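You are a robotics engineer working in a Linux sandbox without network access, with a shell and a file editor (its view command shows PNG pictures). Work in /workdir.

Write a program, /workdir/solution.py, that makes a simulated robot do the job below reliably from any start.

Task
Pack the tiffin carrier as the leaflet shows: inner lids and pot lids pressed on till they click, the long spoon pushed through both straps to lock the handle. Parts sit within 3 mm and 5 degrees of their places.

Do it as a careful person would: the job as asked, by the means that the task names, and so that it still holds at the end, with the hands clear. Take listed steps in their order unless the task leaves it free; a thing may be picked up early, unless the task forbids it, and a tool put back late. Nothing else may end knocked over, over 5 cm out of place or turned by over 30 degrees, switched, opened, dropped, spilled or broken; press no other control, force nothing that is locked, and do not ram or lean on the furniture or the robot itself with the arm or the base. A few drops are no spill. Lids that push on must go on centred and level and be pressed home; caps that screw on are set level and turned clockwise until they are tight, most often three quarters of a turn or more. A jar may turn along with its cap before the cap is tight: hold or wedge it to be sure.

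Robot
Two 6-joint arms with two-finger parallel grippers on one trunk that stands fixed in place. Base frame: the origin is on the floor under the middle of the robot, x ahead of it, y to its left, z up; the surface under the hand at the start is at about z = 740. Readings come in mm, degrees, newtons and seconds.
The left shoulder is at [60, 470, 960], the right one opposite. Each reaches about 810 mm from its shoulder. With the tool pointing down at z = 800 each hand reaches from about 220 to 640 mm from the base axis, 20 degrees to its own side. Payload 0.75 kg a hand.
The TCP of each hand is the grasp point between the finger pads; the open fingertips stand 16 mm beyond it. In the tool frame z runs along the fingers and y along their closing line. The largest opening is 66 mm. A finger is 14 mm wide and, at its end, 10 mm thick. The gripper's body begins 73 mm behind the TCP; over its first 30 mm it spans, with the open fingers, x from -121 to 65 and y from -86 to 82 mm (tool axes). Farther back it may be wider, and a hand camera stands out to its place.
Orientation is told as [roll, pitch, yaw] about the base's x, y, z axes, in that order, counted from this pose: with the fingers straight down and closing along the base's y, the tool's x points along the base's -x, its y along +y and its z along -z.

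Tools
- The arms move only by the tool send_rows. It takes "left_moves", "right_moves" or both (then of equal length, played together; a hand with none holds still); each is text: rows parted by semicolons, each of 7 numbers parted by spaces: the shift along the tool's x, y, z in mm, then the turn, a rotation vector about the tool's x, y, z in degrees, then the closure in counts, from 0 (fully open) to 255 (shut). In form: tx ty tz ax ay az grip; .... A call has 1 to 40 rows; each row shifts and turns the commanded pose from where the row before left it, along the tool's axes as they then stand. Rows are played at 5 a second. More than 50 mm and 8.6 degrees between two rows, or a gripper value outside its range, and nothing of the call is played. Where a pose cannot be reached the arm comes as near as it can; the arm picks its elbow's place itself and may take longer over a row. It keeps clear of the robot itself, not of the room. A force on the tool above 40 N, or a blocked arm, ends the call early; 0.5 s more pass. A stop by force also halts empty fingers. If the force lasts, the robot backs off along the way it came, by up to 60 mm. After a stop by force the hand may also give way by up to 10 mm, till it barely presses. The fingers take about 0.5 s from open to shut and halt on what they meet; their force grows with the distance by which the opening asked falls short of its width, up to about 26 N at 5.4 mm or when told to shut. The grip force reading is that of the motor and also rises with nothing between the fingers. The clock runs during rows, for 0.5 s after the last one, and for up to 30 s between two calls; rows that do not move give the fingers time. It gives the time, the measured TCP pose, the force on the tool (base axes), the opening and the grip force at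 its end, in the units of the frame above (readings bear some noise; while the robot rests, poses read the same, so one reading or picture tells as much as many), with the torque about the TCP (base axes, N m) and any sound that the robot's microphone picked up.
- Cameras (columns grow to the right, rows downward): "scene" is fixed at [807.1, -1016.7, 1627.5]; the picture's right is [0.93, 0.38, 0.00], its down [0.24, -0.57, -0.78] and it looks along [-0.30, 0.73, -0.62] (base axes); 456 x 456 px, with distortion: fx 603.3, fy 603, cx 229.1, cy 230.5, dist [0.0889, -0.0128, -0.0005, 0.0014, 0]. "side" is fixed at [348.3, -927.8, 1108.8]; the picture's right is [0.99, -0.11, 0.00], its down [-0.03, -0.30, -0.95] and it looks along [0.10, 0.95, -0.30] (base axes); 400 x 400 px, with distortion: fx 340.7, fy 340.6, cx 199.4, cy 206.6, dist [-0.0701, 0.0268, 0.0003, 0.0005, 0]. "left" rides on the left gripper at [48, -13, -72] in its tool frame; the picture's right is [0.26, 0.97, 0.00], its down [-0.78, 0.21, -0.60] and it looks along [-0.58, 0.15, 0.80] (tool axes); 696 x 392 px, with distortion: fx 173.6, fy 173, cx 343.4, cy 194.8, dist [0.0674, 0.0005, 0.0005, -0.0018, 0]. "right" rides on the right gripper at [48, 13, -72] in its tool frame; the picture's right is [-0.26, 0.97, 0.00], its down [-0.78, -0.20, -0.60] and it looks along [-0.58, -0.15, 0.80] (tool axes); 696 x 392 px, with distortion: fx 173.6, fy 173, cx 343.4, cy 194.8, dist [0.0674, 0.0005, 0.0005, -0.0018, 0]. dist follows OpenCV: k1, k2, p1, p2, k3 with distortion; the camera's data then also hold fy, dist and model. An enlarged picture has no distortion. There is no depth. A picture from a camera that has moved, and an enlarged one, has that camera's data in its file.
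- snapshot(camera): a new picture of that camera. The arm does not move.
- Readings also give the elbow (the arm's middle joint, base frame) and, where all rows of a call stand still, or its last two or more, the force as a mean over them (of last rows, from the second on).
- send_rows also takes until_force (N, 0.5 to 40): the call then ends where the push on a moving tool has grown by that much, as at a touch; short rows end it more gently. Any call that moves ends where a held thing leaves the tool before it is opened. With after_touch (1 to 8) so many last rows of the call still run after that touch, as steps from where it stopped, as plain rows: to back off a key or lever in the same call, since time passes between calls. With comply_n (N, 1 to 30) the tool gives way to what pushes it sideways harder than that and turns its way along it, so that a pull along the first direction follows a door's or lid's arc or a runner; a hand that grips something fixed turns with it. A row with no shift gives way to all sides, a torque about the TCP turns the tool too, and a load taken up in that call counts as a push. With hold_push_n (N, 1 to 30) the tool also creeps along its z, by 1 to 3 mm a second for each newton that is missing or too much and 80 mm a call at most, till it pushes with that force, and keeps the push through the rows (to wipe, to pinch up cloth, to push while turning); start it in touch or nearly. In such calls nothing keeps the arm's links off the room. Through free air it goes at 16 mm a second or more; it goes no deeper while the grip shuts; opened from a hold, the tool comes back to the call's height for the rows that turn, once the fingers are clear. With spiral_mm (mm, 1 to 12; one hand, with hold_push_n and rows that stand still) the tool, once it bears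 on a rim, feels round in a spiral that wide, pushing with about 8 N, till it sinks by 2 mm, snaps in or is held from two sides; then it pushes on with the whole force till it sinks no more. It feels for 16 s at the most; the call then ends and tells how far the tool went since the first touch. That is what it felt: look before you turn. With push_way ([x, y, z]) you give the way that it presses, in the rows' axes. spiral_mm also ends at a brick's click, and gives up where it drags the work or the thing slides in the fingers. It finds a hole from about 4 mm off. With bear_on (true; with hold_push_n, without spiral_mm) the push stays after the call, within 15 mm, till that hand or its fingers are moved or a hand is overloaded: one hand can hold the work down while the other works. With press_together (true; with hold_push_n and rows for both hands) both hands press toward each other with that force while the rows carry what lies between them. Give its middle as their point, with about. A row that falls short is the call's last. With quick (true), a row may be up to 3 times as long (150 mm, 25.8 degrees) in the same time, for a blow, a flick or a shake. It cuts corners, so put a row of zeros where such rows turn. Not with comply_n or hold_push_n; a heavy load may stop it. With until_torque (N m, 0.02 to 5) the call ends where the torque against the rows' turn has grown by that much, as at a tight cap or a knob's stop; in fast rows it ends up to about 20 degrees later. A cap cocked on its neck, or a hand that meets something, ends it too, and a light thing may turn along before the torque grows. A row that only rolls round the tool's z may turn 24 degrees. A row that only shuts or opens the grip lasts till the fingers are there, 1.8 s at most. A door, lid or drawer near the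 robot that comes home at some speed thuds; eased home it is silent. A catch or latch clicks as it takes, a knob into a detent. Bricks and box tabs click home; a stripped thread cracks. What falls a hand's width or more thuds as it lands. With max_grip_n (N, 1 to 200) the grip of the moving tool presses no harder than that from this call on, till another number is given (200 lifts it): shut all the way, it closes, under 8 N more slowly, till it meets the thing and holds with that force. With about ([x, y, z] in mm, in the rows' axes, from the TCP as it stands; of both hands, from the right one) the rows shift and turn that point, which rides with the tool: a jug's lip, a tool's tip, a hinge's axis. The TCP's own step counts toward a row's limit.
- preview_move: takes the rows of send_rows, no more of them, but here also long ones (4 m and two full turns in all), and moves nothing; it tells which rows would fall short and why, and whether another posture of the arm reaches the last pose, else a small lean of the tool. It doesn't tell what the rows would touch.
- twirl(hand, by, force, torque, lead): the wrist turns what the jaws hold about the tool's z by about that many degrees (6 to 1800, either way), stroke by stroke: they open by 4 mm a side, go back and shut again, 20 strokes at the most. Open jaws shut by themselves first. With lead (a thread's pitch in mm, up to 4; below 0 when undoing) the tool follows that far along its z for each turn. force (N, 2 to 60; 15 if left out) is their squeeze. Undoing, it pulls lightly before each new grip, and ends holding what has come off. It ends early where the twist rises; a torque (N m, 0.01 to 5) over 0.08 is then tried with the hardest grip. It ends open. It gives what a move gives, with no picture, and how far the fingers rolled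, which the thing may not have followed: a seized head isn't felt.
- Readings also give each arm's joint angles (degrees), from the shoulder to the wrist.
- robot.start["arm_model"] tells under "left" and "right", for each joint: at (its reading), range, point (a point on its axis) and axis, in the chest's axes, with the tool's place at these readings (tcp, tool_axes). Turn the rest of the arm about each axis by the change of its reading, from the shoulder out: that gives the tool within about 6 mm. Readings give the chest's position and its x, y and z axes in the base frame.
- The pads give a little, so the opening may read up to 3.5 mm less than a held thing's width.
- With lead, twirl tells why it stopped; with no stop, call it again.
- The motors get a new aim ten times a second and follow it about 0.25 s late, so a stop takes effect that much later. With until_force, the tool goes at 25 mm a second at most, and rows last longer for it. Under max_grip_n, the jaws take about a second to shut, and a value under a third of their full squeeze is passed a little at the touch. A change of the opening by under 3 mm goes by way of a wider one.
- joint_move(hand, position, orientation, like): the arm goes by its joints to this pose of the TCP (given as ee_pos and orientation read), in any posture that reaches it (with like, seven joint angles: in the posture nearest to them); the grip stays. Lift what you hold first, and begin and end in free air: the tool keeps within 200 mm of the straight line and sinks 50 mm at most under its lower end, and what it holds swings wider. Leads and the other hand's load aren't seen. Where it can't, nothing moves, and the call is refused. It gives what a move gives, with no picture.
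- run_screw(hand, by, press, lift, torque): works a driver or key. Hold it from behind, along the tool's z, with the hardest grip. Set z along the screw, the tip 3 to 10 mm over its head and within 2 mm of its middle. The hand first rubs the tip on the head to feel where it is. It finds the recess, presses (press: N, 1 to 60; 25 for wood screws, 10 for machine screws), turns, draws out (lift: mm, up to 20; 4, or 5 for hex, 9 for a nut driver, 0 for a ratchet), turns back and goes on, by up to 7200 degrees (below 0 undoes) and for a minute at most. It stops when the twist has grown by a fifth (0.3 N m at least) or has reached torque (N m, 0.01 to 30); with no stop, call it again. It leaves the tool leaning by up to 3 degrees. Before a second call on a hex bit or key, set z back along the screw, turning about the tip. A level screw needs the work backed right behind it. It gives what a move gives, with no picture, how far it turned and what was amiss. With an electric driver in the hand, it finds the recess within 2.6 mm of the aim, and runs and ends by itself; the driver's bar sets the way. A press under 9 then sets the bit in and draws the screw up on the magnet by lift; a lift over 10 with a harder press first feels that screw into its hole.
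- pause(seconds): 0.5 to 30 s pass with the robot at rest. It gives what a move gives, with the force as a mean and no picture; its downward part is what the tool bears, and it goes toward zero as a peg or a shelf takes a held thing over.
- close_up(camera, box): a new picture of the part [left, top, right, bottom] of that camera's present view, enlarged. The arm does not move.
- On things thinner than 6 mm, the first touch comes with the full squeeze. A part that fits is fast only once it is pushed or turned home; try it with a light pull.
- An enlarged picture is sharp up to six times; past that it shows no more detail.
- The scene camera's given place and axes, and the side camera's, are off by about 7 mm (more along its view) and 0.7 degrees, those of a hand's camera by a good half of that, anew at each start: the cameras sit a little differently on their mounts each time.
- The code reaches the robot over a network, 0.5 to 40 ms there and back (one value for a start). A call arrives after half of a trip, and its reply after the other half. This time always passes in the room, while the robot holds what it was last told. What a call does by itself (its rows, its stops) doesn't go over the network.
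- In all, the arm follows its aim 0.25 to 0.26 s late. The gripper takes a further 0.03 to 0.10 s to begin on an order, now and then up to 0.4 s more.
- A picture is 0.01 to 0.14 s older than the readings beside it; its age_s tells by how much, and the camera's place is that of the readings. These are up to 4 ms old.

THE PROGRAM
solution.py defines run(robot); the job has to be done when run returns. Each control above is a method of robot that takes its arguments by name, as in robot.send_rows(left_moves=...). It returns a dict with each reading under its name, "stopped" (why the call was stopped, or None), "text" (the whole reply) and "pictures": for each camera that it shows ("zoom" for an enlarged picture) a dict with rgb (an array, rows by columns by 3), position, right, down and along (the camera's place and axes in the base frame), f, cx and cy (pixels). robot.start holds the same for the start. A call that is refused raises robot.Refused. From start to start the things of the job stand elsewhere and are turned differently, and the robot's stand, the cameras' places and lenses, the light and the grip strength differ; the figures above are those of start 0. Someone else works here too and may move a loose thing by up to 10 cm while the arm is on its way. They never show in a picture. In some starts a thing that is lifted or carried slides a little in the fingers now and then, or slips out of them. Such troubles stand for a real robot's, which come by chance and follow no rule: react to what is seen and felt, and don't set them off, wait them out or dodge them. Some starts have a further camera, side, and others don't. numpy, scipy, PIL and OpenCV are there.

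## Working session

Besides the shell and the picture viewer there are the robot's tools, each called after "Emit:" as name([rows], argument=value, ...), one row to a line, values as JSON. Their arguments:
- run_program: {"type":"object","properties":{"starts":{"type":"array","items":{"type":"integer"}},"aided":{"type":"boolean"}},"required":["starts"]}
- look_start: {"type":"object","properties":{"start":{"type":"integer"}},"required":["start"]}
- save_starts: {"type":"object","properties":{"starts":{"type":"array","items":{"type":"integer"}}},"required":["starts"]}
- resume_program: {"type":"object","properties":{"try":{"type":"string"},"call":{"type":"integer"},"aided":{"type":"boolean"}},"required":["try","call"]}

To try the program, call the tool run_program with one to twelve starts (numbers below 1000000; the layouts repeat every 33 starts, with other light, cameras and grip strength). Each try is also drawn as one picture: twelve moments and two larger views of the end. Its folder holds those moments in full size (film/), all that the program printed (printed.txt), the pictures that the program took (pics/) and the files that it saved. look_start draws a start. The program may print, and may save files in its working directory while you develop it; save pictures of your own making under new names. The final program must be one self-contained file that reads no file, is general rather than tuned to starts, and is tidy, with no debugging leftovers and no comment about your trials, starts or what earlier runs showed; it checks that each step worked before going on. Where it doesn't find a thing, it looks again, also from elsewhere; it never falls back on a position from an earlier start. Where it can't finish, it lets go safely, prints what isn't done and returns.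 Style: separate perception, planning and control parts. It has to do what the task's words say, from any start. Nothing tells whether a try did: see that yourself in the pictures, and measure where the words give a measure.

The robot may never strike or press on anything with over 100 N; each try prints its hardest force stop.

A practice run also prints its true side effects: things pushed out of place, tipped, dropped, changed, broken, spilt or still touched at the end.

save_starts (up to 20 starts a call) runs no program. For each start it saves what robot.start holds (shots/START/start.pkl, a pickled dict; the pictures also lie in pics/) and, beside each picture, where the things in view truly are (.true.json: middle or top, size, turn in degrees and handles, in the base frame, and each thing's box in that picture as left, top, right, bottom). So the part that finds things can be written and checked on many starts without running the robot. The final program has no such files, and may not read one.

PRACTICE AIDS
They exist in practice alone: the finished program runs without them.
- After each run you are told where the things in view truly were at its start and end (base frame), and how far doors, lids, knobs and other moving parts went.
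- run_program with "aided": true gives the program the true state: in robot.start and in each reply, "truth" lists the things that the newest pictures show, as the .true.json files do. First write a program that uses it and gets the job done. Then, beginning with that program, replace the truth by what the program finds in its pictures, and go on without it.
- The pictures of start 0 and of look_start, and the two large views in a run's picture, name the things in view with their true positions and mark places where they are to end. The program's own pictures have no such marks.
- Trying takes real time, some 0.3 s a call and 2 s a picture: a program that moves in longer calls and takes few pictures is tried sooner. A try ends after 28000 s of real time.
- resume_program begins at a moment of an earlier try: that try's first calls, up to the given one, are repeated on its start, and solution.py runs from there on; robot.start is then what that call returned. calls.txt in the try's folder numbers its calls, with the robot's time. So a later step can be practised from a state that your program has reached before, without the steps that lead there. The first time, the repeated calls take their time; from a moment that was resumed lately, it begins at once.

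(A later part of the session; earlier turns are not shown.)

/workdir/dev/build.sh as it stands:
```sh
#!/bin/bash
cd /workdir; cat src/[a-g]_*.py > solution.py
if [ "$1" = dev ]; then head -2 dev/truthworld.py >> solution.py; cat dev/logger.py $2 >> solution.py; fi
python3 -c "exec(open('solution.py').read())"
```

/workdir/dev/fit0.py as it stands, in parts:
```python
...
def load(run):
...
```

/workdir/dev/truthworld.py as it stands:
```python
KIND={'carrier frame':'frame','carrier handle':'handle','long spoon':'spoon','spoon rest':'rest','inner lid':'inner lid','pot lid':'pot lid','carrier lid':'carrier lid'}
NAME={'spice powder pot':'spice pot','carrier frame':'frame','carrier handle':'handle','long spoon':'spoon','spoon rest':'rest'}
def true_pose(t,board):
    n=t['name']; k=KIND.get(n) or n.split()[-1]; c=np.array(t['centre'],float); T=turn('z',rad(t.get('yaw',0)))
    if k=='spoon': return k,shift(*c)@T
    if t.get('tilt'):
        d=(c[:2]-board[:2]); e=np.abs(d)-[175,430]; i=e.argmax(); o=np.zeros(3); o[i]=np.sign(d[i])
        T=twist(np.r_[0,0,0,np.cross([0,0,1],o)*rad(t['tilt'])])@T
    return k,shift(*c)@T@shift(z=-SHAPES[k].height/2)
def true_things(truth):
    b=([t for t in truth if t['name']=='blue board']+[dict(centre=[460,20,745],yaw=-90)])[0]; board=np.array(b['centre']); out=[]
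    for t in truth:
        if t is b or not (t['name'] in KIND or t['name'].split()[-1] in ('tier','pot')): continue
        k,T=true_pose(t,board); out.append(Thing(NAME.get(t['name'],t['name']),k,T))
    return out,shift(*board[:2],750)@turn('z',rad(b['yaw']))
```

```bash
cd /workdir; sed -n 1,250p src/g_job.py
```

```text
# ======================================================================================
# Control: the job
# ======================================================================================

# The right hand's x, y, z, heading, tilt and lean (degrees); the left hand mirrors them.
PARKED = (280, -450, 1080, 0, 0, 0)
LOOKOUTS = [(300, -400, 1060, 0, 10, 0), (430, -430, 1060, 75, 20, 0), (520, -330, 1060, 60, 10, -15),
            (420, -170, 1060, 70, 25, 0), (330, -150, 1060, 0, 25, 0), (400, -200, 1060, -60, 0, 0),
            (500, -380, 1060, -40, 0, 20), (270, -330, 1080, 20, 0, -15)]
WIDE_OPEN = 66.0
ATTEMPTS = 9
# Where to try again, in the frame's axes, when a thing doesn't go in.
NUDGES = np.array([(0, 0), (0, 0), (1.5, 0.8), (-1.5, -0.8), (-0.8, 1.5), (0.8, -1.5), (2.8, 0), (-2.8, 0)])


def lookout(side, x, y, z, heading, tilt, lean):
    mirror = 1 if side == "right" else -1
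    return shift(x, mirror * y, z) @ tool(*rad([mirror * heading, tilt, mirror * lean]))


class Hold:
    """A thing in a hand; `inside` is its pose in the tool's axes."""

    def __init__(self, arm, thing, grasp):
        self.arm, self.thing, self.grasp = arm, thing, grasp
        self.inside = inv(arm.pose) @ thing.pose

    @property
    def firm(self):
        return max(0.8, self.grasp.width - 5) < self.arm.width < self.grasp.width + 3.5

    @property
    def pose(self):
        return self.arm.pose @ self.inside

    def blocker(self):
        return single(self.thing.shape, self.inside, np.zeros(6), held=True)

    def check(self):
        if not self.firm:
            raise Mishap(f"the {self.thing.name} is not in the fingers")

    def see(self, views, table, degrees=2.0):
        """Brings the pose in the hand up to date; tells whether the thing showed."""
        shape = self.thing.shape
        spread = [1.5, 1.5, 1.5, degrees, degrees, degrees]
        target = follow(views, [(shape, np.eye(4))], self.inside, spread, table.blockers(self.thing), True, self.grasp.pose[:3, 3])
        if target.found:
            self.inside = target.pose()
        return target.found

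    def aim(self, seat, planned):
        """The tool's pose that has the thing on a seat, turned as in a planned pose of the tool."""
        turned = planned @ self.inside
        if self.thing.shape.turns:
            goal = min(seat @ self.thing.shape.symmetries(), key=lambda T: separation(T, turned)[1])
        else:
            goal = at(levelled(turned, seat), seat[:3, 3])
        return goal @ inv(self.inside)


class Job:
    def __init__(self, robot):
        self.link = Link(robot)
        self.arms = {side: Arm(self.link, side) for side in SHOULDER}
        self.steps, self.tried = leaflet(), []
        self.table = self.hold = None
        self.way_out = {side: [] for side in SHOULDER}

    @property
    def step(self):
        return self.steps[0]

    @property
    def seat(self):
        return seat_of(self.step, self.table.things)

    @property
    def vessel(self):
        return called(self.table.things, self.step.closes)

    # ---- getting about ----

    def room(self):
        return Room([thing for thing in self.table.things if not (self.hold and thing is self.hold.thing)], self.table.board)

    def leave(self, arm):
        """Takes a hand back along the way by which it came close to something."""
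        poses, self.way_out[arm.side] = self.way_out[arm.side], []
        if poses:
            arm.move(*poses, speed=12)

    def travel(self, arm, goal):
        self.leave(arm)
        load = (self.hold.thing.shape, self.hold.inside) if self.hold and self.hold.arm is arm else None
        poses = Router(self.room(), arm.side, arm.pose, goal, max(arm.width, 0), load).route()
        if poses is None:
            raise Mishap(f"there is no clear way for the {arm.side} hand")
        arm.move(*poses, speed=24 if load else 34)

    def park(self, arm):
        parked = lookout(arm.side, *PARKED)
        self.leave(arm)
        if separation(arm.pose, parked)[0] > 30:
            if arm.pose[2, 3] > 1045 and lean_of(arm.pose @ DOWN) < rad(35):
                arm.move(parked)
            else:
                self.travel(arm, parked)

    def take_hand(self, side):
        for arm in self.arms.values():
            if arm.side != side:
                self.park(arm)
        return self.arms[side]

    # ---- looking round ----

    def look_round(self, variant):
        """Pictures from high above the table; each variant takes them from other places."""
        views, aside = [], np.array([(0, 0, 0, 0, 0, 0), (-25, 40, 0, 20, 0, 0), (15, -35, 0, -20, 5, 0)][variant])
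        aside[2] = 40 * (self.step.kind in ("handle", "spoon"))
        for side in self.arms:
            arm, pictures, mounts = self.take_hand(side), [], []
            self.park(arm)
            arm.grip(WIDE_OPEN)
            for place in LOOKOUTS:
                arm.move(lookout(side, *(place + aside)))
                pictures.append(arm.snap())
                mounts.append(untwist(inv(self.link.tool(side) @ arm.model.told_mount) @ camera_pose(pictures[-1])))
            if self.table is None:
                arm.model.told_mount = arm.model.told_mount @ twist(np.median(mounts, axis=0))
            views += [View(picture, arm.model, WIDE_OPEN) for picture in pictures]
        return views

    def survey(self):
        """Finds everything, looking again from elsewhere while something is missing."""
        views, first = [], self.table is None
        for variant in range(3):
            views = views[-2 * len(LOOKOUTS):] + self.look_round(variant)
            if first:
                board = calibrate(views)
                self.table = Table(board.pose())
            missing = ["board"] if first and board.agreement < 0.55 else self.table.take_stock(views, self.step)
            if not missing:
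                break
        if first and "board" not in missing:
            self.table.refine(views)
        return missing

    # ---- taking and putting down ----

    def approach(self, thing, plan):
        """Brings the open hand close to a thing and looks at it; returns the tool's pose for the grasp in the thing's axes."""
        arm, grasp, table = self.take_hand(plan.side), plan.grasp, self.table
        held_as, way = inv(thing.pose) @ plan.pick, plan.pick_way
        self.leave(arm)
        arm.grip(grasp.free_at + 3 if thing.packed else grasp.open_to)
        self.travel(arm, shift(*way[0]) @ plan.pick)
        self.way_out[arm.side] = [arm.pose]
        lean, views = 0.5 if lean_of(thing.pose) < rad(2) or thing.kind == "spoon" else 3.0, []
        if thing.packed:
            if table.see_carrier([arm.look()], thing).absent:
                raise Mishap("the carrier is not where it was")
        else:
            if len(self.tried) == 1 and table.gone(arm.look(), thing.place, 150):
                raise Mishap("something has been moved")
            views.append(arm.look(thing.cloud()))
            if table.see(views, thing, 4, 2, lean).absent:
                raise Mishap(f"the {thing.name} is not where it was")
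        closer = shifted((thing.pose @ held_as)[None], [*(w for w in way[1:-1] if norm(w) > 32), 30 * unit(way[-2])])[0]
        self.way_out[arm.side] = [*closer[::-1], *self.way_out[arm.side]]
        arm.move(*closer, speed=10)
        if not thing.packed and not table.see([*views, arm.look(thing.cloud())], thing, 4, 2, lean).found:
            raise Mishap(f"the {thing.name} is not where it was")
        return held_as

    def pick(self, thing, plan, held_as):
        arm = self.arms[plan.side]
        arm.glide(thing.pose @ held_as, unit(plan.pick_way[-2]), (22, 14, 8, 4, 0))
        arm.grip(0)
        self.hold = Hold(arm, thing, plan.grasp)
        self.hold.check()

    def lift(self):
        hold, arm = self.hold, self.hold.arm
        begun = arm.pose
        self.way_out[arm.side] = [shift(z=LIFT + 10) @ begun]
        for height, speed in ((14, 4), (LIFT + 10, 9)):
            arm.move(shift(z=height) @ begun, speed=speed)
            hold.check()
        self.way_out[arm.side] = []
        hold.see([arm.look(apply(hold.pose, hold.thing.shape.cloud))], self.table, degrees=4.0)

    def carry(self, seat, ways, plan):
        """Carries the held thing to the start of a way to its seat; returns the tool's pose there and the way."""
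        hold, arm = self.hold, self.hold.arm
        options = place_options(self.room(), arm.side, seat, hold.thing.shape, inv(hold.inside), hold.grasp.free_at, ways)
        best = np.argmax(options.ratings - 0.5 * np.abs(inverse(arm.side, options.poses)[:, 5] - arm.joints[5]))
        place, way = options.poses[best], options.ways[best]
        if options.ratings[best] < UNREACHABLE / 2:
            place, way = hold.aim(seat, plan.place), plan.place_way
        self.travel(arm, shift(*way[0]) @ place)
        hold.check()
        self.way_out[arm.side] = [arm.pose]
        return place, way

    def release(self, seat=None):
        """Opens the fingers; what they held then lies level with the seat, if it has one."""
        hold, self.hold = self.hold, None
        if seat is not None:
            hold.thing.pose = settled(hold.pose, seat)
        hold.arm.grip(hold.grasp.free_at)

    def put_down(self, spot, plan):
        hold, arm = self.hold, self.hold.arm
        place, way = self.carry(spot, [FROM_ABOVE], plan)
        hold.see([arm.look(apply(hold.pose, hold.thing.shape.cloud))], self.table)
        place = hold.aim(spot, place)
        arm.move(shift(z=12) @ place, speed=10)
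        arm.glide(place, UP, (8, 4))
        arm.bear(place, 4)
        self.release(spot)
        self.leave(arm)

    # ---- packing ----

    def align(self, place, doubt=3.0):
        """Looks at the held thing and the carrier; returns the tool's pose that seats the thing."""
        hold, arm, table, vessel = self.hold, self.hold.arm, self.table, self.vessel
        hold.check()
        cloud = hold.thing.shape.cloud
        views = [arm.look(), arm.look(np.r_[apply(hold.pose, cloud), apply(self.seat, cloud)])]
        hold.see(views, table)
        hold.thing.pose = hold.pose
        if table.see_carrier(views, *self.unreliable(), doubt=doubt).absent:
            raise Mishap("the carrier is not where it was")
        if vessel and not vessel.closed:
            table.see(views, vessel, 1.5, 0.3, 0.2)
        return hold.aim(self.seat, place)

    def unreliable(self):
        """What doesn't tell where this step's seat is: for handle and spoon only the straps do; a pot moves with its lid."""
        if self.step.kind in ("handle", "spoon"):
            return [thing for thing in self.table.things if thing is not self.table.frame]
        return [self.vessel] if self.step.kind == "pot lid" else []

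    def enter(self, place, way):
        """Brings the held thing in between the straps, till it is over its seat."""
```

```bash
cd /workdir; sed -n 251,480p src/g_job.py
```

```text
        arm, over = self.hold.arm, way[0][2] * UP
        near = 0.27 * way[0] + 0.73 * over
        if self.step.kind != "handle":
            arm.move(shift(*near) @ place, speed=12)
            place = self.align(place)
            arm.move(shift(*near) @ place)
        self.way_out[arm.side] = [shift(*over) @ place, shift(*way[0]) @ place]
        arm.move(shift(*over) @ place, speed=4)
        return place

    def lower(self, place, way):
        """Lowers the held thing onto its seat; where it doesn't go in, the hand rises and tries a little aside."""
        arm, handle = self.hold.arm, self.step.kind == "handle"
        hover = 11 + (STRAP_TOP - self.step.seat[2, 3] if handle else 4)
        for nudge in NUDGES:
            self.way_out[arm.side] = [shift(z=way[0][2]) @ place, shift(*way[0]) @ place]
            if arm.pose[2, 3] < place[2, 3] + hover - 4:
                arm.move(at(arm.pose, [*arm.pose[:2, 3], place[2, 3] + hover]), speed=4)
            arm.move(shift(z=hover) @ place, speed=6)
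            place = self.align(place, 0.6 if handle else 3.0)
            goal = shift(*self.table.frame.pose[:3, :2] @ nudge) @ place
            if handle:
                arm.glide(goal, UP, hover - np.array([3, 6, 8.5]))
                if arm.sink(goal, hover - 19) < 7:
                    return
            elif self.vessel and not self.vessel.closed:
                if self.press_home(goal):
                    return
            elif self.set_down(goal):
                return
        raise Mishap(f"the {self.step.name} doesn't go in")

    def set_down(self, goal):
        """Sets the held thing down, again while it lands beside the goal; tells whether it got all the way down."""
        hold, arm, aim = self.hold, self.hold.arm, goal
        for again in range(4):
            if again:
                arm.move(shift(z=13) @ aim, speed=4)
            arm.glide(aim, UP, (10, 7, 4))
            arm.bear(aim, 2.5)
            miss = (hold.pose - goal @ hold.inside)[:3, 3]
            if norm(miss[:2]) < 0.9:
                break
            aim = shift(*np.clip(-0.4 * miss[:2], -1, 1)) @ aim
        hold.check()
        return miss[2] < 7

    def press_home(self, goal):
        """Presses ever harder on the held lid; tells whether it clicked. A pot that was pushed aside is set right."""
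        arm, self.link.sounds = self.hold.arm, ""
        try:
            arm.glide(goal, UP, (11, 8, 5))
            for force in (5, 9, 13, 17):
                if "snap" not in self.link.sounds:
                    arm.bear(goal, force)
        finally:
            self.vessel.closed = "snap" in self.link.sounds
        arm.bear(goal, 2)
        if self.vessel.closed and self.step.kind == "pot lid":
            goal = self.align(goal)
            if norm((arm.pose - goal)[:2, 3]) > 1.2:
                arm.move(shift(z=13) @ arm.pose, speed=4)
                self.set_down(self.align(goal))
        return self.vessel.closed

    def thread(self, place, way):
        """Pushes the spoon through the straps, aiming anew before each hole and checking that it went through."""
        arm, back = self.hold.arm, unit(way[0])
        self.way_out[arm.side] = [shift(*way[0]) @ place]
        for face in (STRAP_AT + 1.5, -STRAP_AT + 1.5):
            touch = face - SPOON_HOME - SPOON_TIP
            if (arm.pose - place)[:3, 3] @ back > touch - 7:
                place = self.pierce(place, back, touch)
        arm.glide(shift(z=-1) @ place, back, (2.5, 0))
        self.way_out[arm.side] = [shift(z=LIFT) @ place]

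    def pierce(self, place, back, touch):
        """Passes the spoon's tip through the hole that it would `touch` so far from its seat."""
        arm = self.hold.arm
        for nudge in NUDGES:
            arm.move(shift(*back * (touch + 19)) @ place, speed=6)
            arm.glide(place, back, [touch + 14])
            place = self.align(place)
            goal = shift(*self.table.frame.pose[:3, 1:3] @ nudge) @ place
            arm.glide(goal, back, touch + np.array([11, 8, 5, 2, -4, -12]))
            pushed = self.align(place)
            if (arm.pose - pushed)[:3, 3] @ back < touch - 6:
                return pushed
        raise Mishap("the spoon doesn't go through the strap")

    def insert(self, plan):
        """Brings the held thing to its seat and lets go of it there."""
        thing, way = self.hold.thing, plan.pick_way
        again, thing.packed = thing.packed, False
        if again:
            place = self.hold.aim(self.seat, plan.pick)
        else:
            self.lift()
            place, way = self.carry(self.seat, entry_ways(self.step, self.table.frame.pose), plan)
            place = self.align(place)
        if self.step.kind == "spoon":
            self.thread(place, way)
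        else:
            self.lower(place if again else self.enter(place, way), way)
        thing.name, thing.packed = self.step.name, True
        self.release(self.seat)

    def sits(self, thing, arm):
        """Looks at the step's thing on the carrier; tells whether it sits as it should, the more leniently the more was tried."""
        table, vessel = self.table, self.vessel
        closed = vessel is not None and vessel.closed
        if closed and thing.kind == "inner lid":
            return True
        views = [arm.look(), arm.look(thing.cloud())]
        carrier = table.see_carrier(views, thing, *self.unreliable(), doubt=0.6 if thing.kind == "handle" else 3.0)
        if carrier.absent or not table.see(views, thing, 3, *((0.7, 0.3) if closed else (2, 2))).found:
            raise Mishap(f"the {thing.name} does not show on the carrier")
        off = inv(self.seat) @ thing.pose
        if abs(off[2, 3]) > 5 or (lean_of(off) > rad(3.5) and thing.kind != "spoon"):
            return False
        thing.pose = settled(thing.pose, self.seat)
        if closed:
            vessel.pose = settled(thing.pose, vessel.pose)
        slack = {"handle": 4.5, "spoon": 2.3}.get(thing.kind, 1.8) + 0.3 * (len(self.tried) - 1)
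        return norm(off[:2, 3]) < slack and closed == (vessel is not None)

    def attempt(self):
        """Brings the step's thing one transfer nearer to its seat; tells whether it sits there."""
        step, things, board = self.step, self.table.things, self.table.board
        thing = called(things, step.name) or thing_for(step, things)
        if thing is None:
            raise Mishap(f"the {step.name} was not found")
        transfer = (not thing.packed and clearing(things, board, self.steps)) or transfer_for(step, thing, things, board, self.tried)
        thing, plan = transfer.thing, transfer.plan
        if plan.side is None:
            raise Mishap(f"no hand can bring the {step.name} to its place")
        self.tried.append((plan.side, plan.grasp))
        arm, held_as = self.arms[plan.side], self.approach(thing, plan)
        if thing.packed and self.sits(thing, arm):
            return True
        self.pick(thing, plan, held_as)
        if transfer.spot is not None:
            self.lift()
            self.put_down(transfer.spot, plan)
            self.tried.pop()
            return False
        self.insert(plan)
        arm.move(self.way_out[arm.side].pop(0), speed=8)
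        return self.sits(thing, arm)

    # ---- setbacks and the whole ----

    def set_free(self, seat):
        """Lowers the held thing straight down till it is borne, and opens the fingers."""
        hold = self.hold
        height = hold.pose[2, 3] - seat[2, 3]
        hold.arm.sink(shift(z=-height) @ hold.arm.pose, height)
        self.release(seat)

    def let_go(self):
        """Puts down what is still held, on its seat if it is there already, and takes the hands out of the way."""
        hold = self.hold
        if hold and not hold.firm:
            self.release()
        elif hold and (separation(hold.pose, self.seat)[0] < 8 or (self.vessel and self.vessel.closed)):
            hold.thing.name, hold.thing.packed = self.step.name, True
            self.set_free(self.seat)
        elif hold:
            self.leave(hold.arm)
            hold.thing.pose = hold.pose
            transfer = Planner(self.table.things, self.table.board, hold.thing).spot_for(hold.arm.side, hold.grasp, hold.arm.pose)
            if transfer is None:
                raise Mishap(f"there is no free spot for the {hold.thing.name}")
            self.put_down(transfer.spot, transfer.plan)
        for arm in self.arms.values():
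            self.park(arm)

    def pack(self):
        """Does the step at hand; after a mishap it puts down what it holds and looks round anew."""
        lost, self.tried = False, []
        for _ in range(ATTEMPTS):
            try:
                if lost:
                    self.let_go()
                    self.survey()
                    lost = False
                if self.attempt():
                    return True
            except Mishap as mishap:
                print(f"{self.step.name}: {mishap}")
                lost = True
        return False

    def withdraw(self):
        """Ends with the hands empty and clear."""
        for last_resort in (False, False, True):
            try:
                if last_resort and self.hold:
                    self.set_free(self.table.board)
                return self.let_go()
            except Mishap as mishap:
                print(mishap)

    def run(self):
        for arm in self.arms.values():
            arm.move(at(arm.pose, [*arm.pose[:2, 3], 1075]), lookout(arm.side, *PARKED))
        missing = self.survey()
        if {"board", "frame"} & set(missing):
            raise Mishap("not found: " + ", ".join(missing))
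        while self.steps and self.pack():
            self.steps.pop(0)
        self.withdraw()


def run(robot):
    job = Job(robot)
    try:
        job.run()
    except Mishap as mishap:
        print(mishap)
    print("Not packed: " + ", ".join(step.name for step in job.steps) if job.steps else "The carrier is packed.")
```

```bash
cd /workdir; cat /tmp/a.txt; dev/build.sh dev; cat dev/lg.sh
```

```text
#!/bin/bash
# lg.sh run 'from pattern' lines
grep -v -E "^\S+ \S+     [a-z]" /workdir/runs/$1/log.txt | grep -m1 -A${3:-400} -E "$2" | cut -c1-210 | sed 's/  */ /g'
```

Emit:
run_program(starts=[0,18,3,4], aided=true)

```text
start 0: the program ran to its end; ended at 782 s after 532 calls; force stops 0; side effects: none; picture: runs/022_start0/film.png
truly, at the start (base frame, mm): carrier frame middle [415.0, 20.0, 875.0], turned -90.0 degrees; rice tier middle [550.0, -140.0, 777.0], turned -90.0 degrees; dal tier middle [585.0, 168.0, 777.0], turned 100.0 degrees; rasam tier middle [633.0, 373.0, 777.0], turned 9.0 degrees; empty tier middle [400.0, -140.0, 777.0], turned -90.0 degrees; spice powder pot middle [515.0, -255.0, 762.0], turned -90.0 degrees; cashew pot middle [528.0, -404.0, 762.0], turned 162.0 degrees; carrier lid middle [570.0, 20.0, 764.0], turned -90.0 degrees; carrier handle middle [335.0, -280.0, 777.0], turned -90.0 degrees; long spoon middle [312.0, 28.0, 768.0], turned -90.0 degrees; inner lid middle [400.0, 180.0, 758.0], turned -90.0 degrees; inner lid middle [430.0, 393.0, 758.0], turned -3.0 degrees; pot lid middle [377.0, -415.0, 758.0], turned -106.0 degrees; pot lid middle [425.0, -255.0, 760.0], turned -90.0 degrees; spoon rest middle [312.0, 45.0, 760.0], turned -90.0 degrees; blue board middle [460.0, 20.0, 745.0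], turned -90.0 degrees
truly, at the end (base frame, mm): carrier frame middle [415.0, 20.0, 875.0], turned -90.0 degrees; rice tier middle [415.0, 20.0, 781.0], turned -94.0 degrees; dal tier middle [415.0, 20.0, 830.0], turned 73.0 degrees; rasam tier middle [414.0, 20.0, 879.0], turned -48.0 degrees; empty tier middle [413.0, 20.0, 928.0], turned -87.0 degrees; spice powder pot middle [413.0, 47.0, 918.0], turned -61.0 degrees; cashew pot middle [411.0, -5.0, 918.0], turned -131.0 degrees; carrier lid middle [412.0, 20.0, 964.0], turned -35.0 degrees; carrier handle middle [335.0, -280.0, 777.0], turned -90.0 degrees; long spoon middle [312.0, 28.0, 768.0], turned -90.0 degrees; inner lid middle [415.0, 20.0, 843.0], turned -107.0 degrees; inner lid middle [414.0, 20.0, 892.0], turned -44.0 degrees; pot lid middle [413.0, 47.0, 937.0], turned 64.0 degrees; pot lid middle [411.0, -5.0, 937.0], turned -109.0 degrees; blue board middle [460.0, 20.0, 745.0], turned -90.0 degrees; spoon rest middle [312.0, 45.0, 760.0], turned -90.0 degrees
rice tier: stopped in row 7 (right hand): the held thing left the tool; the commanded pose is now the measured one
                  ~~~~~~~~~~~~~~^^^^^^^^^^^^^^^^^^^^^^^^^^^^^^^^^^^^^^^^^^
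  File "solution.py", line 734, in scatter_search
    jitter = np.linalg.cholesky(np.linalg.inv(8 * stiffness / width**2 + 3 * np.eye(len(spread))))
    r = gufunc(a, signature=signature)
    raise LinAlgError("Matrix is not positive definite")
numpy.linalg.LinAlgError: Matrix is not positive definite

start 18: the program ran to its end; ended at 739 s after 503 calls; force stops 0; side effects: none; picture: runs/022_start18/film.png
truly, at the start (base frame, mm): carrier frame middle [415.0, -30.0, 875.0], turned -90.0 degrees; rice tier middle [550.0, -190.0, 777.0], turned -90.0 degrees; dal tier middle [550.0, 130.0, 777.0], turned -90.0 degrees; rasam tier middle [559.0, 309.0, 777.0], turned -131.0 degrees; empty tier middle [400.0, -190.0, 777.0], turned -90.0 degrees; spice powder pot middle [605.0, -323.0, 762.0], turned 134.0 degrees; cashew pot middle [534.0, -409.0, 762.0], turned 112.0 degrees; carrier lid middle [570.0, -30.0, 764.0], turned -90.0 degrees; carrier handle middle [335.0, -330.0, 777.0], turned -90.0 degrees; long spoon middle [312.0, -22.0, 768.0], turned -90.0 degrees; inner lid middle [400.0, 130.0, 758.0], turned -90.0 degrees; inner lid middle [329.0, 348.0, 758.0], turned 172.0 degrees; pot lid middle [447.0, -440.0, 760.0], turned 33.0 degrees; pot lid middle [425.0, -305.0, 760.0], turned -90.0 degrees; spoon rest middle [312.0, -5.0, 760.0], turned -90.0 degrees; blue board middle [460.0, -30.0, 745.0], turned -90.0 degrees
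truly, at the end (base frame, mm): carrier frame middle [414.0, -30.0, 875.0], turned -90.0 degrees; rice tier middle [414.0, -31.0, 781.0], turned -78.0 degrees; dal tier middle [414.0, -30.0, 830.0], turned -103.0 degrees; rasam tier middle [413.0, -29.0, 879.0], turned 166.0 degrees; empty tier middle [412.0, -29.0, 928.0], turned -84.0 degrees; spice powder pot middle [413.0, -2.0, 918.0], turned 167.0 degrees; cashew pot middle [413.0, -57.0, 918.0], turned 155.0 degrees; carrier lid middle [570.0, -30.0, 764.0], turned -90.0 degrees; carrier handle middle [335.0, -330.0, 777.0], turned -90.0 degrees; long spoon middle [312.0, -22.0, 768.0], turned -90.0 degrees; inner lid middle [414.0, -30.0, 843.0], turned -97.0 degrees; inner lid middle [413.0, -29.0, 892.0], turned 113.0 degrees; pot lid middle [447.0, -440.0, 760.0], turned 33.0 degrees; pot lid middle [425.0, -305.0, 760.0], turned -90.0 degrees; blue board middle [460.0, -30.0, 745.0], turned -90.0 degrees; spoon rest middle [312.0, -5.0, 760.0], turned -90.0 degrees
empty tier: the empty tier does not show on the carrier
                  ~~~~~~~~~~~~~~^^^^^^^^^^^^^^^^^^^^^^^^^^^^^^^^^^^^^^^^^^
  File "solution.py", line 734, in scatter_search
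    jitter = np.linalg.cholesky(np.linalg.inv(8 * stiffness / width**2 + 3 * np.eye(len(spread))))
    r = gufunc(a, signature=signature)
    raise LinAlgError("Matrix is not positive definite")
numpy.linalg.LinAlgError: Matrix is not positive definite

start 3: the program ran to its end; ended at 758 s after 520 calls; force stops 0; side effects: none; picture: runs/022_start3/film.png
truly, at the start (base frame, mm): carrier frame middle [415.0, 20.0, 875.0], turned -90.0 degrees; rice tier middle [550.0, -140.0, 777.0], turned -90.0 degrees; dal tier middle [550.0, 180.0, 777.0], turned -90.0 degrees; rasam tier middle [587.0, 319.0, 777.0], turned 86.0 degrees; empty tier middle [400.0, -140.0, 777.0], turned -90.0 degrees; spice powder pot middle [515.0, -255.0, 762.0], turned -90.0 degrees; cashew pot middle [517.0, -325.0, 762.0], turned 111.0 degrees; carrier lid middle [570.0, 20.0, 764.0], turned -90.0 degrees; carrier handle middle [335.0, -280.0, 777.0], turned -90.0 degrees; long spoon middle [312.0, 28.0, 768.0], turned -90.0 degrees; inner lid middle [400.0, 180.0, 758.0], turned -90.0 degrees; inner lid middle [337.0, 393.0, 758.0], turned 172.0 degrees; pot lid middle [425.0, -335.0, 760.0], turned -90.0 degrees; pot lid middle [425.0, -255.0, 760.0], turned -90.0 degrees; spoon rest middle [312.0, 45.0, 760.0], turned -90.0 degrees; blue board middle [460.0, 20.0, 745.0], turned -90.0 degrees
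truly, at the end (base frame, mm): carrier frame middle [414.0, 19.0, 875.0], turned -90.0 degrees; rice tier middle [414.0, 19.0, 781.0], turned -74.0 degrees; dal tier middle [413.0, 18.0, 830.0], turned -121.0 degrees; rasam tier middle [412.0, 19.0, 879.0], turned 44.0 degrees; empty tier middle [412.0, 19.0, 928.0], turned -80.0 degrees; spice powder pot middle [409.0, 46.0, 918.0], turned -61.0 degrees; cashew pot middle [411.0, -6.0, 918.0], turned -159.0 degrees; carrier lid middle [412.0, 20.0, 964.0], turned -36.0 degrees; carrier handle middle [335.0, -280.0, 777.0], turned -90.0 degrees; long spoon middle [312.0, 28.0, 768.0], turned -90.0 degrees; inner lid middle [413.0, 18.0, 843.0], turned -90.0 degrees; inner lid middle [412.0, 19.0, 892.0], turned 134.0 degrees; pot lid middle [409.0, 46.0, 937.0], turned -99.0 degrees; pot lid middle [411.0, -6.0, 937.0], turned -107.0 degrees; blue board middle [460.0, 20.0, 745.0], turned -90.0 degrees; spoon rest middle [312.0, 45.0, 760.0], turned -90.0 degrees
                  ~~~~~~~~~~~~~~^^^^^^^^^^^^^^^^^^^^^^^^^^^^^^^^^^^^^^^^^^
  File "solution.py", line 734, in scatter_search
    jitter = np.linalg.cholesky(np.linalg.inv(8 * stiffness / width**2 + 3 * np.eye(len(spread))))
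    r = gufunc(a, signature=signature)
    raise LinAlgError("Matrix is not positive definite")
numpy.linalg.LinAlgError: Matrix is not positive definite

start 4: the program ran to its end; ended at 867 s after 555 calls; force stops 0; side effects: tiffin podi lid is still touched; picture: runs/022_start4/film.png
truly, at the start (base frame, mm): carrier frame middle [465.0, 120.0, 875.0], turned -90.0 degrees; rice tier middle [600.0, -40.0, 777.0], turned -90.0 degrees; dal tier middle [668.0, 287.0, 777.0], turned -135.0 degrees; rasam tier middle [630.0, 453.0, 777.0], turned -96.0 degrees; empty tier middle [459.0, -20.0, 777.0], turned -96.0 degrees; spice powder pot middle [345.0, -44.0, 762.0], turned 86.0 degrees; cashew pot middle [553.0, -270.0, 762.0], turned -12.0 degrees; carrier lid middle [620.0, 120.0, 764.0], turned -90.0 degrees; carrier handle middle [385.0, -180.0, 777.0], turned -90.0 degrees; long spoon middle [362.0, 128.0, 768.0], turned -90.0 degrees; inner lid middle [450.0, 280.0, 758.0], turned -90.0 degrees; inner lid middle [479.0, 455.0, 758.0], turned -81.0 degrees; pot lid middle [466.0, -302.0, 760.0], turned 10.0 degrees; pot lid middle [475.0, -155.0, 760.0], turned -90.0 degrees; spoon rest middle [362.0, 145.0, 760.0], turned -90.0 degrees; blue board middle [510.0, 120.0, 745.0], turned -90.0 degrees
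truly, at the end (base frame, mm): carrier frame middle [468.0, 122.0, 875.0], turned -87.0 degrees; rice tier middle [468.0, 122.0, 781.0], turned -64.0 degrees; dal tier middle [467.0, 122.0, 830.0], turned -163.0 degrees; rasam tier middle [466.0, 123.0, 879.0], turned -139.0 degrees; empty tier middle [466.0, 122.0, 928.0], turned -93.0 degrees; spice powder pot middle [464.0, 149.0, 933.0], turned 94.0 degrees; cashew pot middle [468.0, 96.0, 918.0], turned 14.0 degrees; carrier lid middle [620.0, 120.0, 764.0], turned -90.0 degrees; carrier handle middle [385.0, -180.0, 777.0], turned -90.0 degrees; long spoon middle [362.0, 128.0, 768.0], turned -90.0 degrees; inner lid middle [467.0, 122.0, 843.0], turned 3.0 degrees; inner lid middle [466.0, 123.0, 892.0], turned -120.0 degrees; pot lid middle [464.0, 149.0, 952.0], turned 93.0 degrees; pot lid middle [468.0, 96.0, 937.0], turned -64.0 degrees; blue board middle [510.0, 120.0, 745.0], turned -90.0 degrees; spoon rest middle [362.0, 145.0, 760.0], turned -90.0 degrees
                  ~~~~~~~~~~~~~~^^^^^^^^^^^^^^^^^^^^^^^^^^^^^^^^^^^^^^^^^^
  File "solution.py", line 734, in scatter_search
    jitter = np.linalg.cholesky(np.linalg.inv(8 * stiffness / width**2 + 3 * np.eye(len(spread))))
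    r = gufunc(a, signature=signature)
    raise LinAlgError("Matrix is not positive definite")
numpy.linalg.LinAlgError: Matrix is not positive definite
```

```bash
cd /workdir; kill 1093; python3 - <<'E'
import pickle,numpy as np
EV=pickle.load(open('runs/022_start0/events.pkl','rb'))
print([ '%.0e'%abs(e[2]['start'][:3,:3]@e[2]['start'][:3,:3].T-np.eye(3)).max() if 0 else '%.0e'%max(abs(p[:3,:3]@p[:3,:3].T-np.eye(3)).max() for n,p in e[2]['parts']) for e in EV if e[0]=='follow' and e[2]['parts'][0][0]=='frame'])
E
dev/lg.sh 022_start0 survey
```

```text
['4e-16', '4e-16', '9e-16', '2e-15', '3e-15', '5e-15', '1e-14', '2e-14', '5e-14', '9e-14', '2e-13', '4e-13', '7e-13', '1e-12', '3e-12', '6e-12', '1e-11', '2e-11', '5e-11', '9e-11', '2e-10', '4e-10', '7e-10', '1e-09', '3e-09', '6e-09', '1e-08', '2e-08', '5e-08', '9e-08', '2e-07', '4e-07', '8e-07', '2e-06', '3e-06', '6e-06', '1e-05', '2e-05', '5e-05', '1e-04', '2e-04', '4e-04', '8e-04', '2e-03', '3e-03', '6e-03']
[37 58] survey missing [] board (462.1 16.2) l(0.5 -0.6 0.1 -2.9 -1.3 -1.2)(2.9 -0.1 -3.5) r(-0.3 -0.1 0.5 -0.6 0.3 -3.7)(2.1 7.6 -1.6)
[37 58] == pick rice tier right rating 31 tilt 9 heading 70>90 
[48 100] glide (-0.5 0.0 0.0)
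[49 100] grasp: seen-survey (0.7 -0.1 0.2) tool err (0.3 0.3 0.0) width 4.2 151/99 288/98
[50 102] lag 24 (37.3 46.1 66.8 6.0 60.8 -31.3) (0.1 -2.2 -0.2 -0.0 -0.4 -0.0)
[51 104] !! stopped in row 7 (right hand): the held thing left the tool; the commanded pose is now the measured one None
[51 104] MISHAP stopped in row 7 (right hand): the held thing left the tool; the commanded pose is now the measured one q (37.3 41.2 64.5 5.8 65.6 -31.1) first (37.4 43.1 66.4 5.9 61.4 -31.2) last (37.1 38.
[89 160] survey missing [] board (462.1 16.2) l(0.5 -0.6 0.1 -2.9 -1.3 -1.2)(2.9 -0.1 -3.5) r(-0.3 -0.1 0.5 -0.6 0.3 -3.7)(2.1 7.6 -1.6)
[89 160] == pick rice tier right rating 30 tilt 1 heading 120>109 
[99 200] glide (0.2 0.4 0.0)
[100 201] grasp: seen-survey (-0.6 0.4 0.2) tool err (0.1 -0.3 0.3) width 3.9 1399/83 148/96 287/98
[101 202] lag 30 (35.0 44.6 69.5 1.1 65.8 -81.9) (-0.1 -2.7 -0.7 -0.0 -0.0 0.0)
[102 204] lag 30 (35.0 39.3 66.0 1.0 73.3 -81.6) (-0.1 -2.5 -1.0 0.0 0.2 0.1)
[103 204] lifted hand(-1.5 1.5 -0.2)(-0.1 0.0 -1.5) lean 0.6/0 w 3.7 92/79
[106 211] align rel (-129.6 1.6 72.9) ERR(-1.6 -0.4 0.9) hand(0.0 -0.2 -0.1)(-0.3 -0.2 -0.1) lean 0.6/0 fr (417.4 16.6 750.9) 0.2 -89.4 184/88 146/83
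[109 213] align rel (-33.6 -0.1 66.4) ERR(-1.6 -0.1 1.4) hand(-0.2 -0.0 0.1)(0.1 0.3 -0.0) lean 0.4/0 fr (416.6 16.0 750.5) 0.2 -90.3 186/90 125/88
[114 220] align rel (1.1 0.1 14.3) ERR(0.1 0.1 1.3) hand(0.1 0.1 -0.0)(-0.1 -0.3 -0.1) lean 0.5/0 fr (415.4 15.8 750.9) 0.2 -90.1 118/94 117/90
[117 222] glide (0.6 1.2 0.5)
[118 224] bear 2 (-0.3 0.3 0.7) F (-0.2 0.9 10.4)
[122 227] inspect True (-0.7 0.2 2.0) 0.4 TRUE(-1.0 -0.0 0.0) tilt 0 frame (415.0 20.0) -90.0 145/91 174/90
[122 227] == pick dal tier left rating 31 tilt 8 heading -80>-90 
[135 253] glide (0.2 -0.7 -1.2)
[136 254] grasp: seen-survey (0.8 -0.2 0.1) tool err (-0.1 0.6 1.1) width 3.4 146/99 281/96
[139 257] lifted hand(0.9 -6.7 0.7)(-0.2 -0.1 5.7) lean 0.8/0 w 3.4 90/94
[142 265] align rel (-127.4 -3.0 27.6) ERR(0.7 1.4 -0.4) hand(0.2 -3.9 -0.3)(-3.2 -0.2 0.7) lean 3.4/4 fr (416.6 15.8 750.9) 0.2 -90.7 176/84 235/84
[145 268] align rel (-36.0 0.4 21.3) ERR(0.1 0.8 0.3) hand(-0.1 -0.1 0.1)(0.0 0.1 0.0) lean 0.3/0 fr (416.4 16.0 750.7) 0.3 -91.0 176/92 157/84
[150 272] align rel (0.9 -0.6 15.0) ERR(-0.0 -0.3 1.0) hand(0.1 0.3 -0.2)(0.3 -0.1 0.0) lean 0.7/0 fr (416.8 16.5 750.6) 0.3 -90.5 130/89 244/93
[153 275] glide (-0.8 -0.6 -0.5)
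[154 276] bear 2 (-0.8 0.3 0.2) F (-0.7 0.2 9.1)
[158 278] inspect True (-0.1 -1.0 1.3) 0.1 TRUE(0.0 -1.0 0.0) tilt 0 frame (415.0 20.0) -90.0 163/96 158/89
[158 278] == pick inner lid left rating 23 tilt 30 heading -160>179 
[170 298] glide (0.6 -1.2 0.4)
[171 299] grasp: seen-survey (-0.8 -0.6 0.1) tool err (1.3 2.4 0.1) width 14.2 56/100 101/100
[174 302] lifted hand(2.7 -0.7 0.1)(-1.1 -4.1 0.2) lean 4.4/0 w 14.2 35/100
[177 307] align rel (-126.0 3.5 38.2) ERR(-1.0 2.5 0.7) hand(0.3 0.0 0.0)(0.3 0.4 0.0) lean 1.1/4 fr (414.8 16.5 750.5) 0.4 -91.0 72/100 224/93 114/98
[180 310] align rel (-35.1 0.3 38.6) ERR(-1.1 1.3 2.1) hand(0.3 -0.1 -0.1)(0.3 0.3 0.0) lean 0.8/4 fr (415.8 15.8 750.2) 0.2 -90.7 74/100 235/82 134/92
[185 315] align rel (1.6 0.8 14.1) ERR(-0.4 0.8 1.6) hand(0.4 -0.1 -0.2)(0.4 0.1 0.0) lean 0.5/3 fr (415.5 15.8 750.5) 0.2 -90.4 72/93 212/98 163/99
[188 318] glide (-0.3 0.1 -0.6)
[189 320] !! None snap
[189 320] bear 5 (-0.5 0.8 1.7) F (-3.3 4.5 14.1)
[190 321] bear 2 (0.3 -0.1 2.9) F (-2.6 5.0 -2.7)
[192 324] inspect True (0.0 0.0 0.0) 0.0 TRUE(-0.0 1.0 12.5) tilt 3 frame (415.0 20.0) -90.0 
[192 324] == pick rasam tier left rating 32 tilt 9 heading -40>-90 
[204 347] glide (0.1 0.4 0.6)
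[205 348] grasp: seen-survey (-0.5 0.4 1.2) tool err (0.2 -0.0 -0.1) width 4.3 148/99 283/97
[208 352] lifted hand(1.8 -2.6 0.3)(-0.0 0.2 2.2) lean 0.6/0 w 4.3 94/96
[211 358] align rel (-128.3 4.2 27.7) ERR(0.3 1.2 -1.3) hand(-0.2 0.1 -0.2)(-0.1 0.1 0.1) lean 1.7/1 fr (416.3 16.1 751.8) 0.4 -90.9 188/90 229/81
[214 361] align rel (-35.9 -0.9 21.5) ERR(-0.3 0.2 1.5) hand(-0.1 -0.1 -0.0)(-0.0 0.1 0.0) lean 0.9/1 fr (416.9 16.4 750.2) 0.4 -90.5 190/84 179/88
[219 366] align rel (-0.4 0.2 13.4) ERR(-1.8 0.3 1.4) hand(-0.2 0.0 0.0)(0.2 0.2 0.1) lean 0.7/1 fr (416.7 16.3 750.4) 0.7 -90.8 166/84 263/93
[222 369] glide (-0.1 -0.2 -0.1)
[223 370] bear 2 (-0.3 0.2 0.2) F (-1.1 -0.9 4.8)
[227 372] inspect True (1.3 0.1 2.0) 0.9 TRUE(1.0 1.0 0.0) tilt 0 frame (415.0 20.0) -90.0 223/94 214/85
[227 372] == pick inner lid left rating 26 tilt 8 heading -30>-71 
[240 398] glide (-1.2 0.8 -1.7)
[241 399] grasp: seen-survey (0.6 0.5 1.6) tool err (1.7 0.2 1.6) width 14.6 63/100 113/100
[244 403] lifted hand(0.0 0.4 -0.0)(0.1 -0.0 0.1) lean 1.0/1 w 14.6 39/100
[247 408] align rel (-123.6 5.2 36.5) ERR(0.4 1.2 -0.0) hand(-0.1 0.0 -0.1)(-0.3 0.1 0.0) lean 1.2/1 fr (417.4 16.4 751.4) 0.2 -89.3 78/100 278/94 108/93
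[250 411] align rel (-36.1 0.3 39.3) ERR(-0.1 1.3 0.8) hand(0.0 0.0 -0.0)(-0.0 -0.1 0.0) lean 0.2/0 fr (418.0 16.7 751.7) 0.4 -91.3 78/100 387/88 102/84
[255 416] align rel (-0.4 0.5 13.5) ERR(0.6 0.5 2.0) hand(0.2 -0.0 -0.4)(0.2 -0.3 -0.0) lean 0.5/1 fr (417.4 17.0 751.1) 0.4 -90.7 78/97 324/87 206/87
[258 419] glide (0.5 0.9 -0.8)
[259 421] !! None snap
[259 421] bear 5 (0.8 0.9 1.3) F (-1.4 2.6 13.2)
[260 422] bear 2 (1.5 -0.3 5.7) F (-3.0 4.2 -3.4)
[262 425] inspect True (0.0 0.0 0.0) 0.0 TRUE(1.0 0.0 11.5) tilt 1 frame (415.0 20.0) -90.0 
[262 425] == pick empty tier right rating 31 tilt 14 heading 80>89 
[275 448] glide (0.1 0.6 0.0)
[276 448] grasp: seen-survey (-0.6 1.0 0.8) tool err (-0.8 -0.4 0.1) width 2.5 152/95 293/96
[279 452] lifted hand(-1.6 1.5 -0.9)(0.1 0.9 -1.4) lean 1.0/1 w 2.4 97/94
[282 456] align rel (-130.7 2.8 15.0) ERR(-0.4 1.0 -0.0) hand(-0.3 1.2 -4.3)(1.2 0.6 0.0) lean 1.2/1 fr (417.5 16.3 752.2) 0.3 -91.3 200/92 130/70
[285 459] align rel (-32.1 0.1 20.0) ERR(0.2 -0.6 1.0) hand(0.1 -0.3 -0.5)(-0.3 0.1 0.1) lean 0.2/0 fr (415.8 16.0 751.4) 0.2 -91.7 200/81 209/87
[290 464] align rel (-0.9 0.4 15.5) ERR(-1.6 -0.3 0.5) hand(-0.2 0.2 -0.1)(-0.2 -0.1 -0.3) lean 0.5/1 fr (416.1 15.8 751.7) 0.4 -90.3 174/74 295/84
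[293 467] glide (-0.2 -0.5 -4.0)
[294 468] bear 2 (-0.6 -0.1 -0.8) F (1.5 1.9 12.4)
[298 470] inspect True (0.7 1.1 0.6) 1.3 TRUE(1.0 1.0 0.0) tilt 0 frame (415.0 20.0) -90.0 246/82 154/80
[298 470] == pick cashew pot right rating 22 tilt 22 heading -36>9 
[310 491] glide (0.7 -0.5 0.1)
[311 492] grasp: seen-survey (-0.2 -0.0 0.2) tool err (-1.1 -0.6 0.8) width 3.6 126/96 219/96
[314 495] lifted hand(6.2 0.9 -1.7)(3.9 -4.9 2.9) lean 6.7/8 w 3.1 51/92
[317 501] align rel (-123.9 0.6 63.4) ERR(1.1 -0.5 1.9) hand(0.4 -0.1 -0.5)(0.6 -0.8 -0.1) lean 1.2/2 fr (414.8 17.1 752.0) 0.2 -93.2 102/98 204/73
[320 504] align rel (-37.1 2.1 62.2) ERR(-0.7 0.0 0.7) hand(-0.1 -0.1 -0.5)(0.6 0.1 0.3) lean 0.9/2 fr (416.1 16.3 751.7) 0.3 -90.3 104/93 289/76
[325 510] align rel (-0.4 -0.4 11.0) ERR(-0.5 0.5 0.5) hand(0.4 -0.1 -0.3)(0.2 -0.1 0.1) lean 0.6/2 fr (418.1 15.3 752.3) 0.3 -91.2 104/90 227/83
[328 513] glide (0.3 1.2 0.4)
[329 515] bear 2 (-0.3 0.5 0.6) F (0.0 2.4 10.7)
[333 518] inspect True (0.1 0.1 1.1) 0.4 TRUE(0.3 -0.0 0.5) tilt 0 frame (415.0 20.0) -90.0 245/80 252/98
[333 518] == pick spice pot right rating 20 tilt 30 heading 75>95 
[345 537] glide (1.7 1.1 0.9)
[346 538] grasp: seen-survey (-1.3 0.2 1.0) tool err (-2.3 -1.7 0.0) width 3.3 126/96 225/96
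[349 541] lifted hand(-0.0 5.4 0.3)(3.5 0.9 -4.6) lean 4.2/4 w 3.3 49/79
[352 546] align rel (-130.7 1.0 61.3) ERR(-1.7 -0.7 0.8) hand(-0.1 1.7 -2.5)(1.5 2.2 -0.2) lean 2.6/4 fr (418.8 16.9 752.3) 0.4 -88.7 106/99 407/86
[355 549] align rel (-32.3 0.2 63.1) ERR(-0.3 -0.5 0.6) hand(0.0 0.2 -0.5)(-0.0 0.8 0.0) lean 0.7/2 fr (417.7 15.4 752.1) 0.3 -88.8 106/97 290/92
[360 555] align rel (-0.3 -0.4 15.0) ERR(-0.1 -1.1 0.5) hand(-0.1 0.0 -0.2)(-0.2 0.1 -0.0) lean 0.4/1 fr (417.1 15.8 752.5) 0.3 -89.1 98/97 227/81
[363 558] glide (-0.6 0.2 -2.3)
[364 560] bear 2 (-0.4 1.4 0.2) F (0.6 -0.1 10.5)
[368 563] glide (-0.2 -0.0 -0.7)
[369 565] bear 2 (-0.9 0.9 0.6) F (-1.2 -2.2 3.9)
[373 568] inspect True (0.6 -0.2 1.3) 0.9 TRUE(0.8 -3.1 0.5) tilt 0 frame (415.0 20.0) -90.0 263/100 218/99
[373 568] == pick pot lid right rating 26 tilt 0 heading 0>20 
[385 594] glide (-0.2 0.1 -0.1)
[386 595] grasp: seen-survey (-0.1 0.6 0.8) tool err (-0.9 0.5 0.4) width 12.6 66/100 125/100
[389 598] lifted hand(0.6 0.8 0.2)(0.8 -0.6 0.0) lean 1.7/1 w 12.6 32/100
[389 598] put down at (349.6 -121.4 750.0)
[394 605] glide (0.3 0.1 0.1)
[395 606] bear 4 (0.6 0.2 2.8) F (0.1 -0.3 15.2)
[397 609] == pick pot lid left rating 26 tilt 30 heading -30>-72 
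[409 633] glide (-0.2 0.5 -0.6)
[410 634] grasp: seen-survey (0.7 -0.7 1.2) tool err (-0.4 0.7 0.0) width 12.4 32/100 66/100 128/100
[413 637] lifted hand(1.3 0.4 0.7)(0.3 -1.0 0.2) lean 1.5/1 w 12.4 37/100
[416 641] align rel (-131.6 9.0 50.4) ERR(-0.6 1.0 0.4) hand(-0.5 -0.0 -0.2)(-0.6 0.8 0.1) lean 1.3/2 fr (415.9 16.8 751.5) 0.6 -91.9 74/100 442/76 178/89
[419 644] align rel (-33.9 1.8 46.0) ERR(-0.9 -0.2 -0.0) hand(0.0 -0.1 -0.0)(-0.3 0.2 0.0) lean 0.2/0 fr (415.4 16.1 752.1) 0.4 -93.1 74/100 325/81 138/97
[424 649] align rel (0.2 -0.6 16.1) ERR(0.2 -1.6 0.1) hand(0.2 -0.2 -0.1)(-0.5 -0.3 0.0) lean 0.2/1 fr (414.7 16.7 752.4) 0.3 -92.9 74/100 229/87 98/94
[427 652] glide (-0.4 -0.5 -0.6)
[428 654] !! None snap
[428 654] bear 5 (-0.8 -0.3 0.1) F (-0.5 0.8 11.1)
[429 656] bear 2 (-0.3 0.2 0.5) F (-1.2 2.0 -2.5)
[431 656] align rel (-1.1 0.8 0.7) ERR(3.1 -0.3 0.7) hand(0.0 0.0 0.0)(0.0 0.0 0.0) lean 0.5/1 fr (414.8 16.4 752.2) 0.3 -92.8 FAIL18/100 204/84
[434 657] align rel (-1.0 0.8 9.1) ERR(3.2 -0.3 0.1) hand(0.2 -0.1 0.0)(-0.5 -0.3 0.1) lean 0.1/1 fr (414.8 16.4 752.2) 0.3 -92.8 72/100 203/84
[437 660] glide (-0.8 0.5 -1.1)
[438 662] bear 2 (-0.7 -0.3 0.2) F (0.5 0.3 6.6)
[442 664] inspect True (0.6 0.4 -0.6) 0.0 TRUE(-0.5 -2.5 0.0) tilt 0 frame (415.0 20.0) -90.0 249/84 76/100
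[442 664] == pick pot lid right rating 26 tilt 5 heading -99>67 
[455 686] glide (-0.7 0.7 -1.2)
[456 687] grasp: seen-survey (-0.6 -1.3 1.3) tool err (0.1 -1.3 2.0) width 12.7 66/100 124/100
[459 690] lifted hand(-1.2 -0.6 0.7)(-0.3 0.3 -0.2) lean 30.5/31 w 12.7 35/100
[462 698] align rel (-129.6 4.5 41.4) ERR(-0.6 0.5 1.4) hand(0.2 0.2 0.1)(0.2 -0.3 0.0) lean 0.3/0 fr (416.0 16.4 752.5) 0.1 -92.1 70/100 383/73 140/86
[465 701] align rel (-33.4 0.5 43.7) ERR(-1.4 -0.5 1.7) hand(0.0 -0.1 -0.1)(-0.2 -0.3 -0.0) lean 0.4/0 fr (416.5 16.9 752.0) 0.4 -93.5 68/100 215/76 126/99
[470 707] align rel (0.4 0.5 14.5) ERR(-1.6 -0.5 0.5) hand(-0.3 -0.4 -0.2)(-0.7 0.4 -0.0) lean 1.4/1 fr (415.1 16.4 752.3) 0.0 -93.9 68/100 152/89 92/79
[473 710] glide (0.2 -0.8 -2.7)
[474 712] !! None snap
[474 712] bear 5 (0.1 -0.4 0.6) F (1.9 1.0 12.9)
[475 714] bear 2 (0.4 -0.6 1.1) F (2.6 3.4 0.1)
[477 714] align rel (-0.3 -1.1 0.5) ERR(3.0 -0.9 0.5) hand(0.0 0.0 0.0)(0.0 0.0 0.0) lean 0.4/0 fr (414.6 16.8 752.9) 0.0 -93.9 FAIL16/100 126/86
[481 717] inspect True (1.2 0.7 0.7) 0.0 TRUE(0.8 -2.7 0.0) tilt 0 frame (415.0 20.0) -90.0 192/91 76/100
[481 717] == pick carrier lid left rating 26 tilt 40 heading -76>-22 
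[494 740] glide (-1.2 -0.2 -0.6)
[495 741] grasp: seen-survey (0.9 0.2 1.9) tool err (-0.7 -0.7 0.6) width 26.7 159/91 308/90
[498 745] lifted hand(-0.3 -0.9 0.3)(-0.0 0.1 -0.6) lean 1.3/1 w 26.7 100/86
[501 754] align rel (-131.3 14.5 25.3) ERR(0.2 0.2 1.3) hand(-0.1 0.1 0.0)(-0.0 0.0 0.1) lean 1.0/1 fr (416.9 17.2 750.5) 0.0 -93.7 200/89 61/91
[504 756] align rel (-38.2 -0.7 19.1) ERR(-1.8 -1.0 1.1) hand(-0.1 0.1 -0.3)(0.4 0.2 0.0) lean 0.2/0 fr (418.2 18.8 750.1) 0.0 -93.3 202/85 88/87
[509 761] align rel (4.2 1.4 11.9) ERR(2.7 0.2 0.9) hand(-0.1 -0.0 -0.1)(0.2 -0.1 0.0) lean 0.4/0 fr (413.4 16.5 751.1) 0.0 -92.8 192/86 172/83
[512 764] glide (-1.4 -0.6 0.6)
[513 765] bear 2 (0.1 1.6 1.4) F (0.0 0.6 3.9)
[517 768] glide (0.0 0.1 -0.1)
[518 770] bear 2 (1.4 0.4 0.6) F (-0.3 0.0 10.1)
[522 774] glide (0.0 0.2 0.4)
[523 775] bear 2 (0.5 1.4 0.5) F (0.0 1.2 3.4)
[527 779] glide (0.4 0.2 2.2)
[528 780] bear 2 (1.1 1.0 0.4) F (-0.1 0.5 8.5)
[532 782] end cpu 166bash: kill: (1093) - No such process
```

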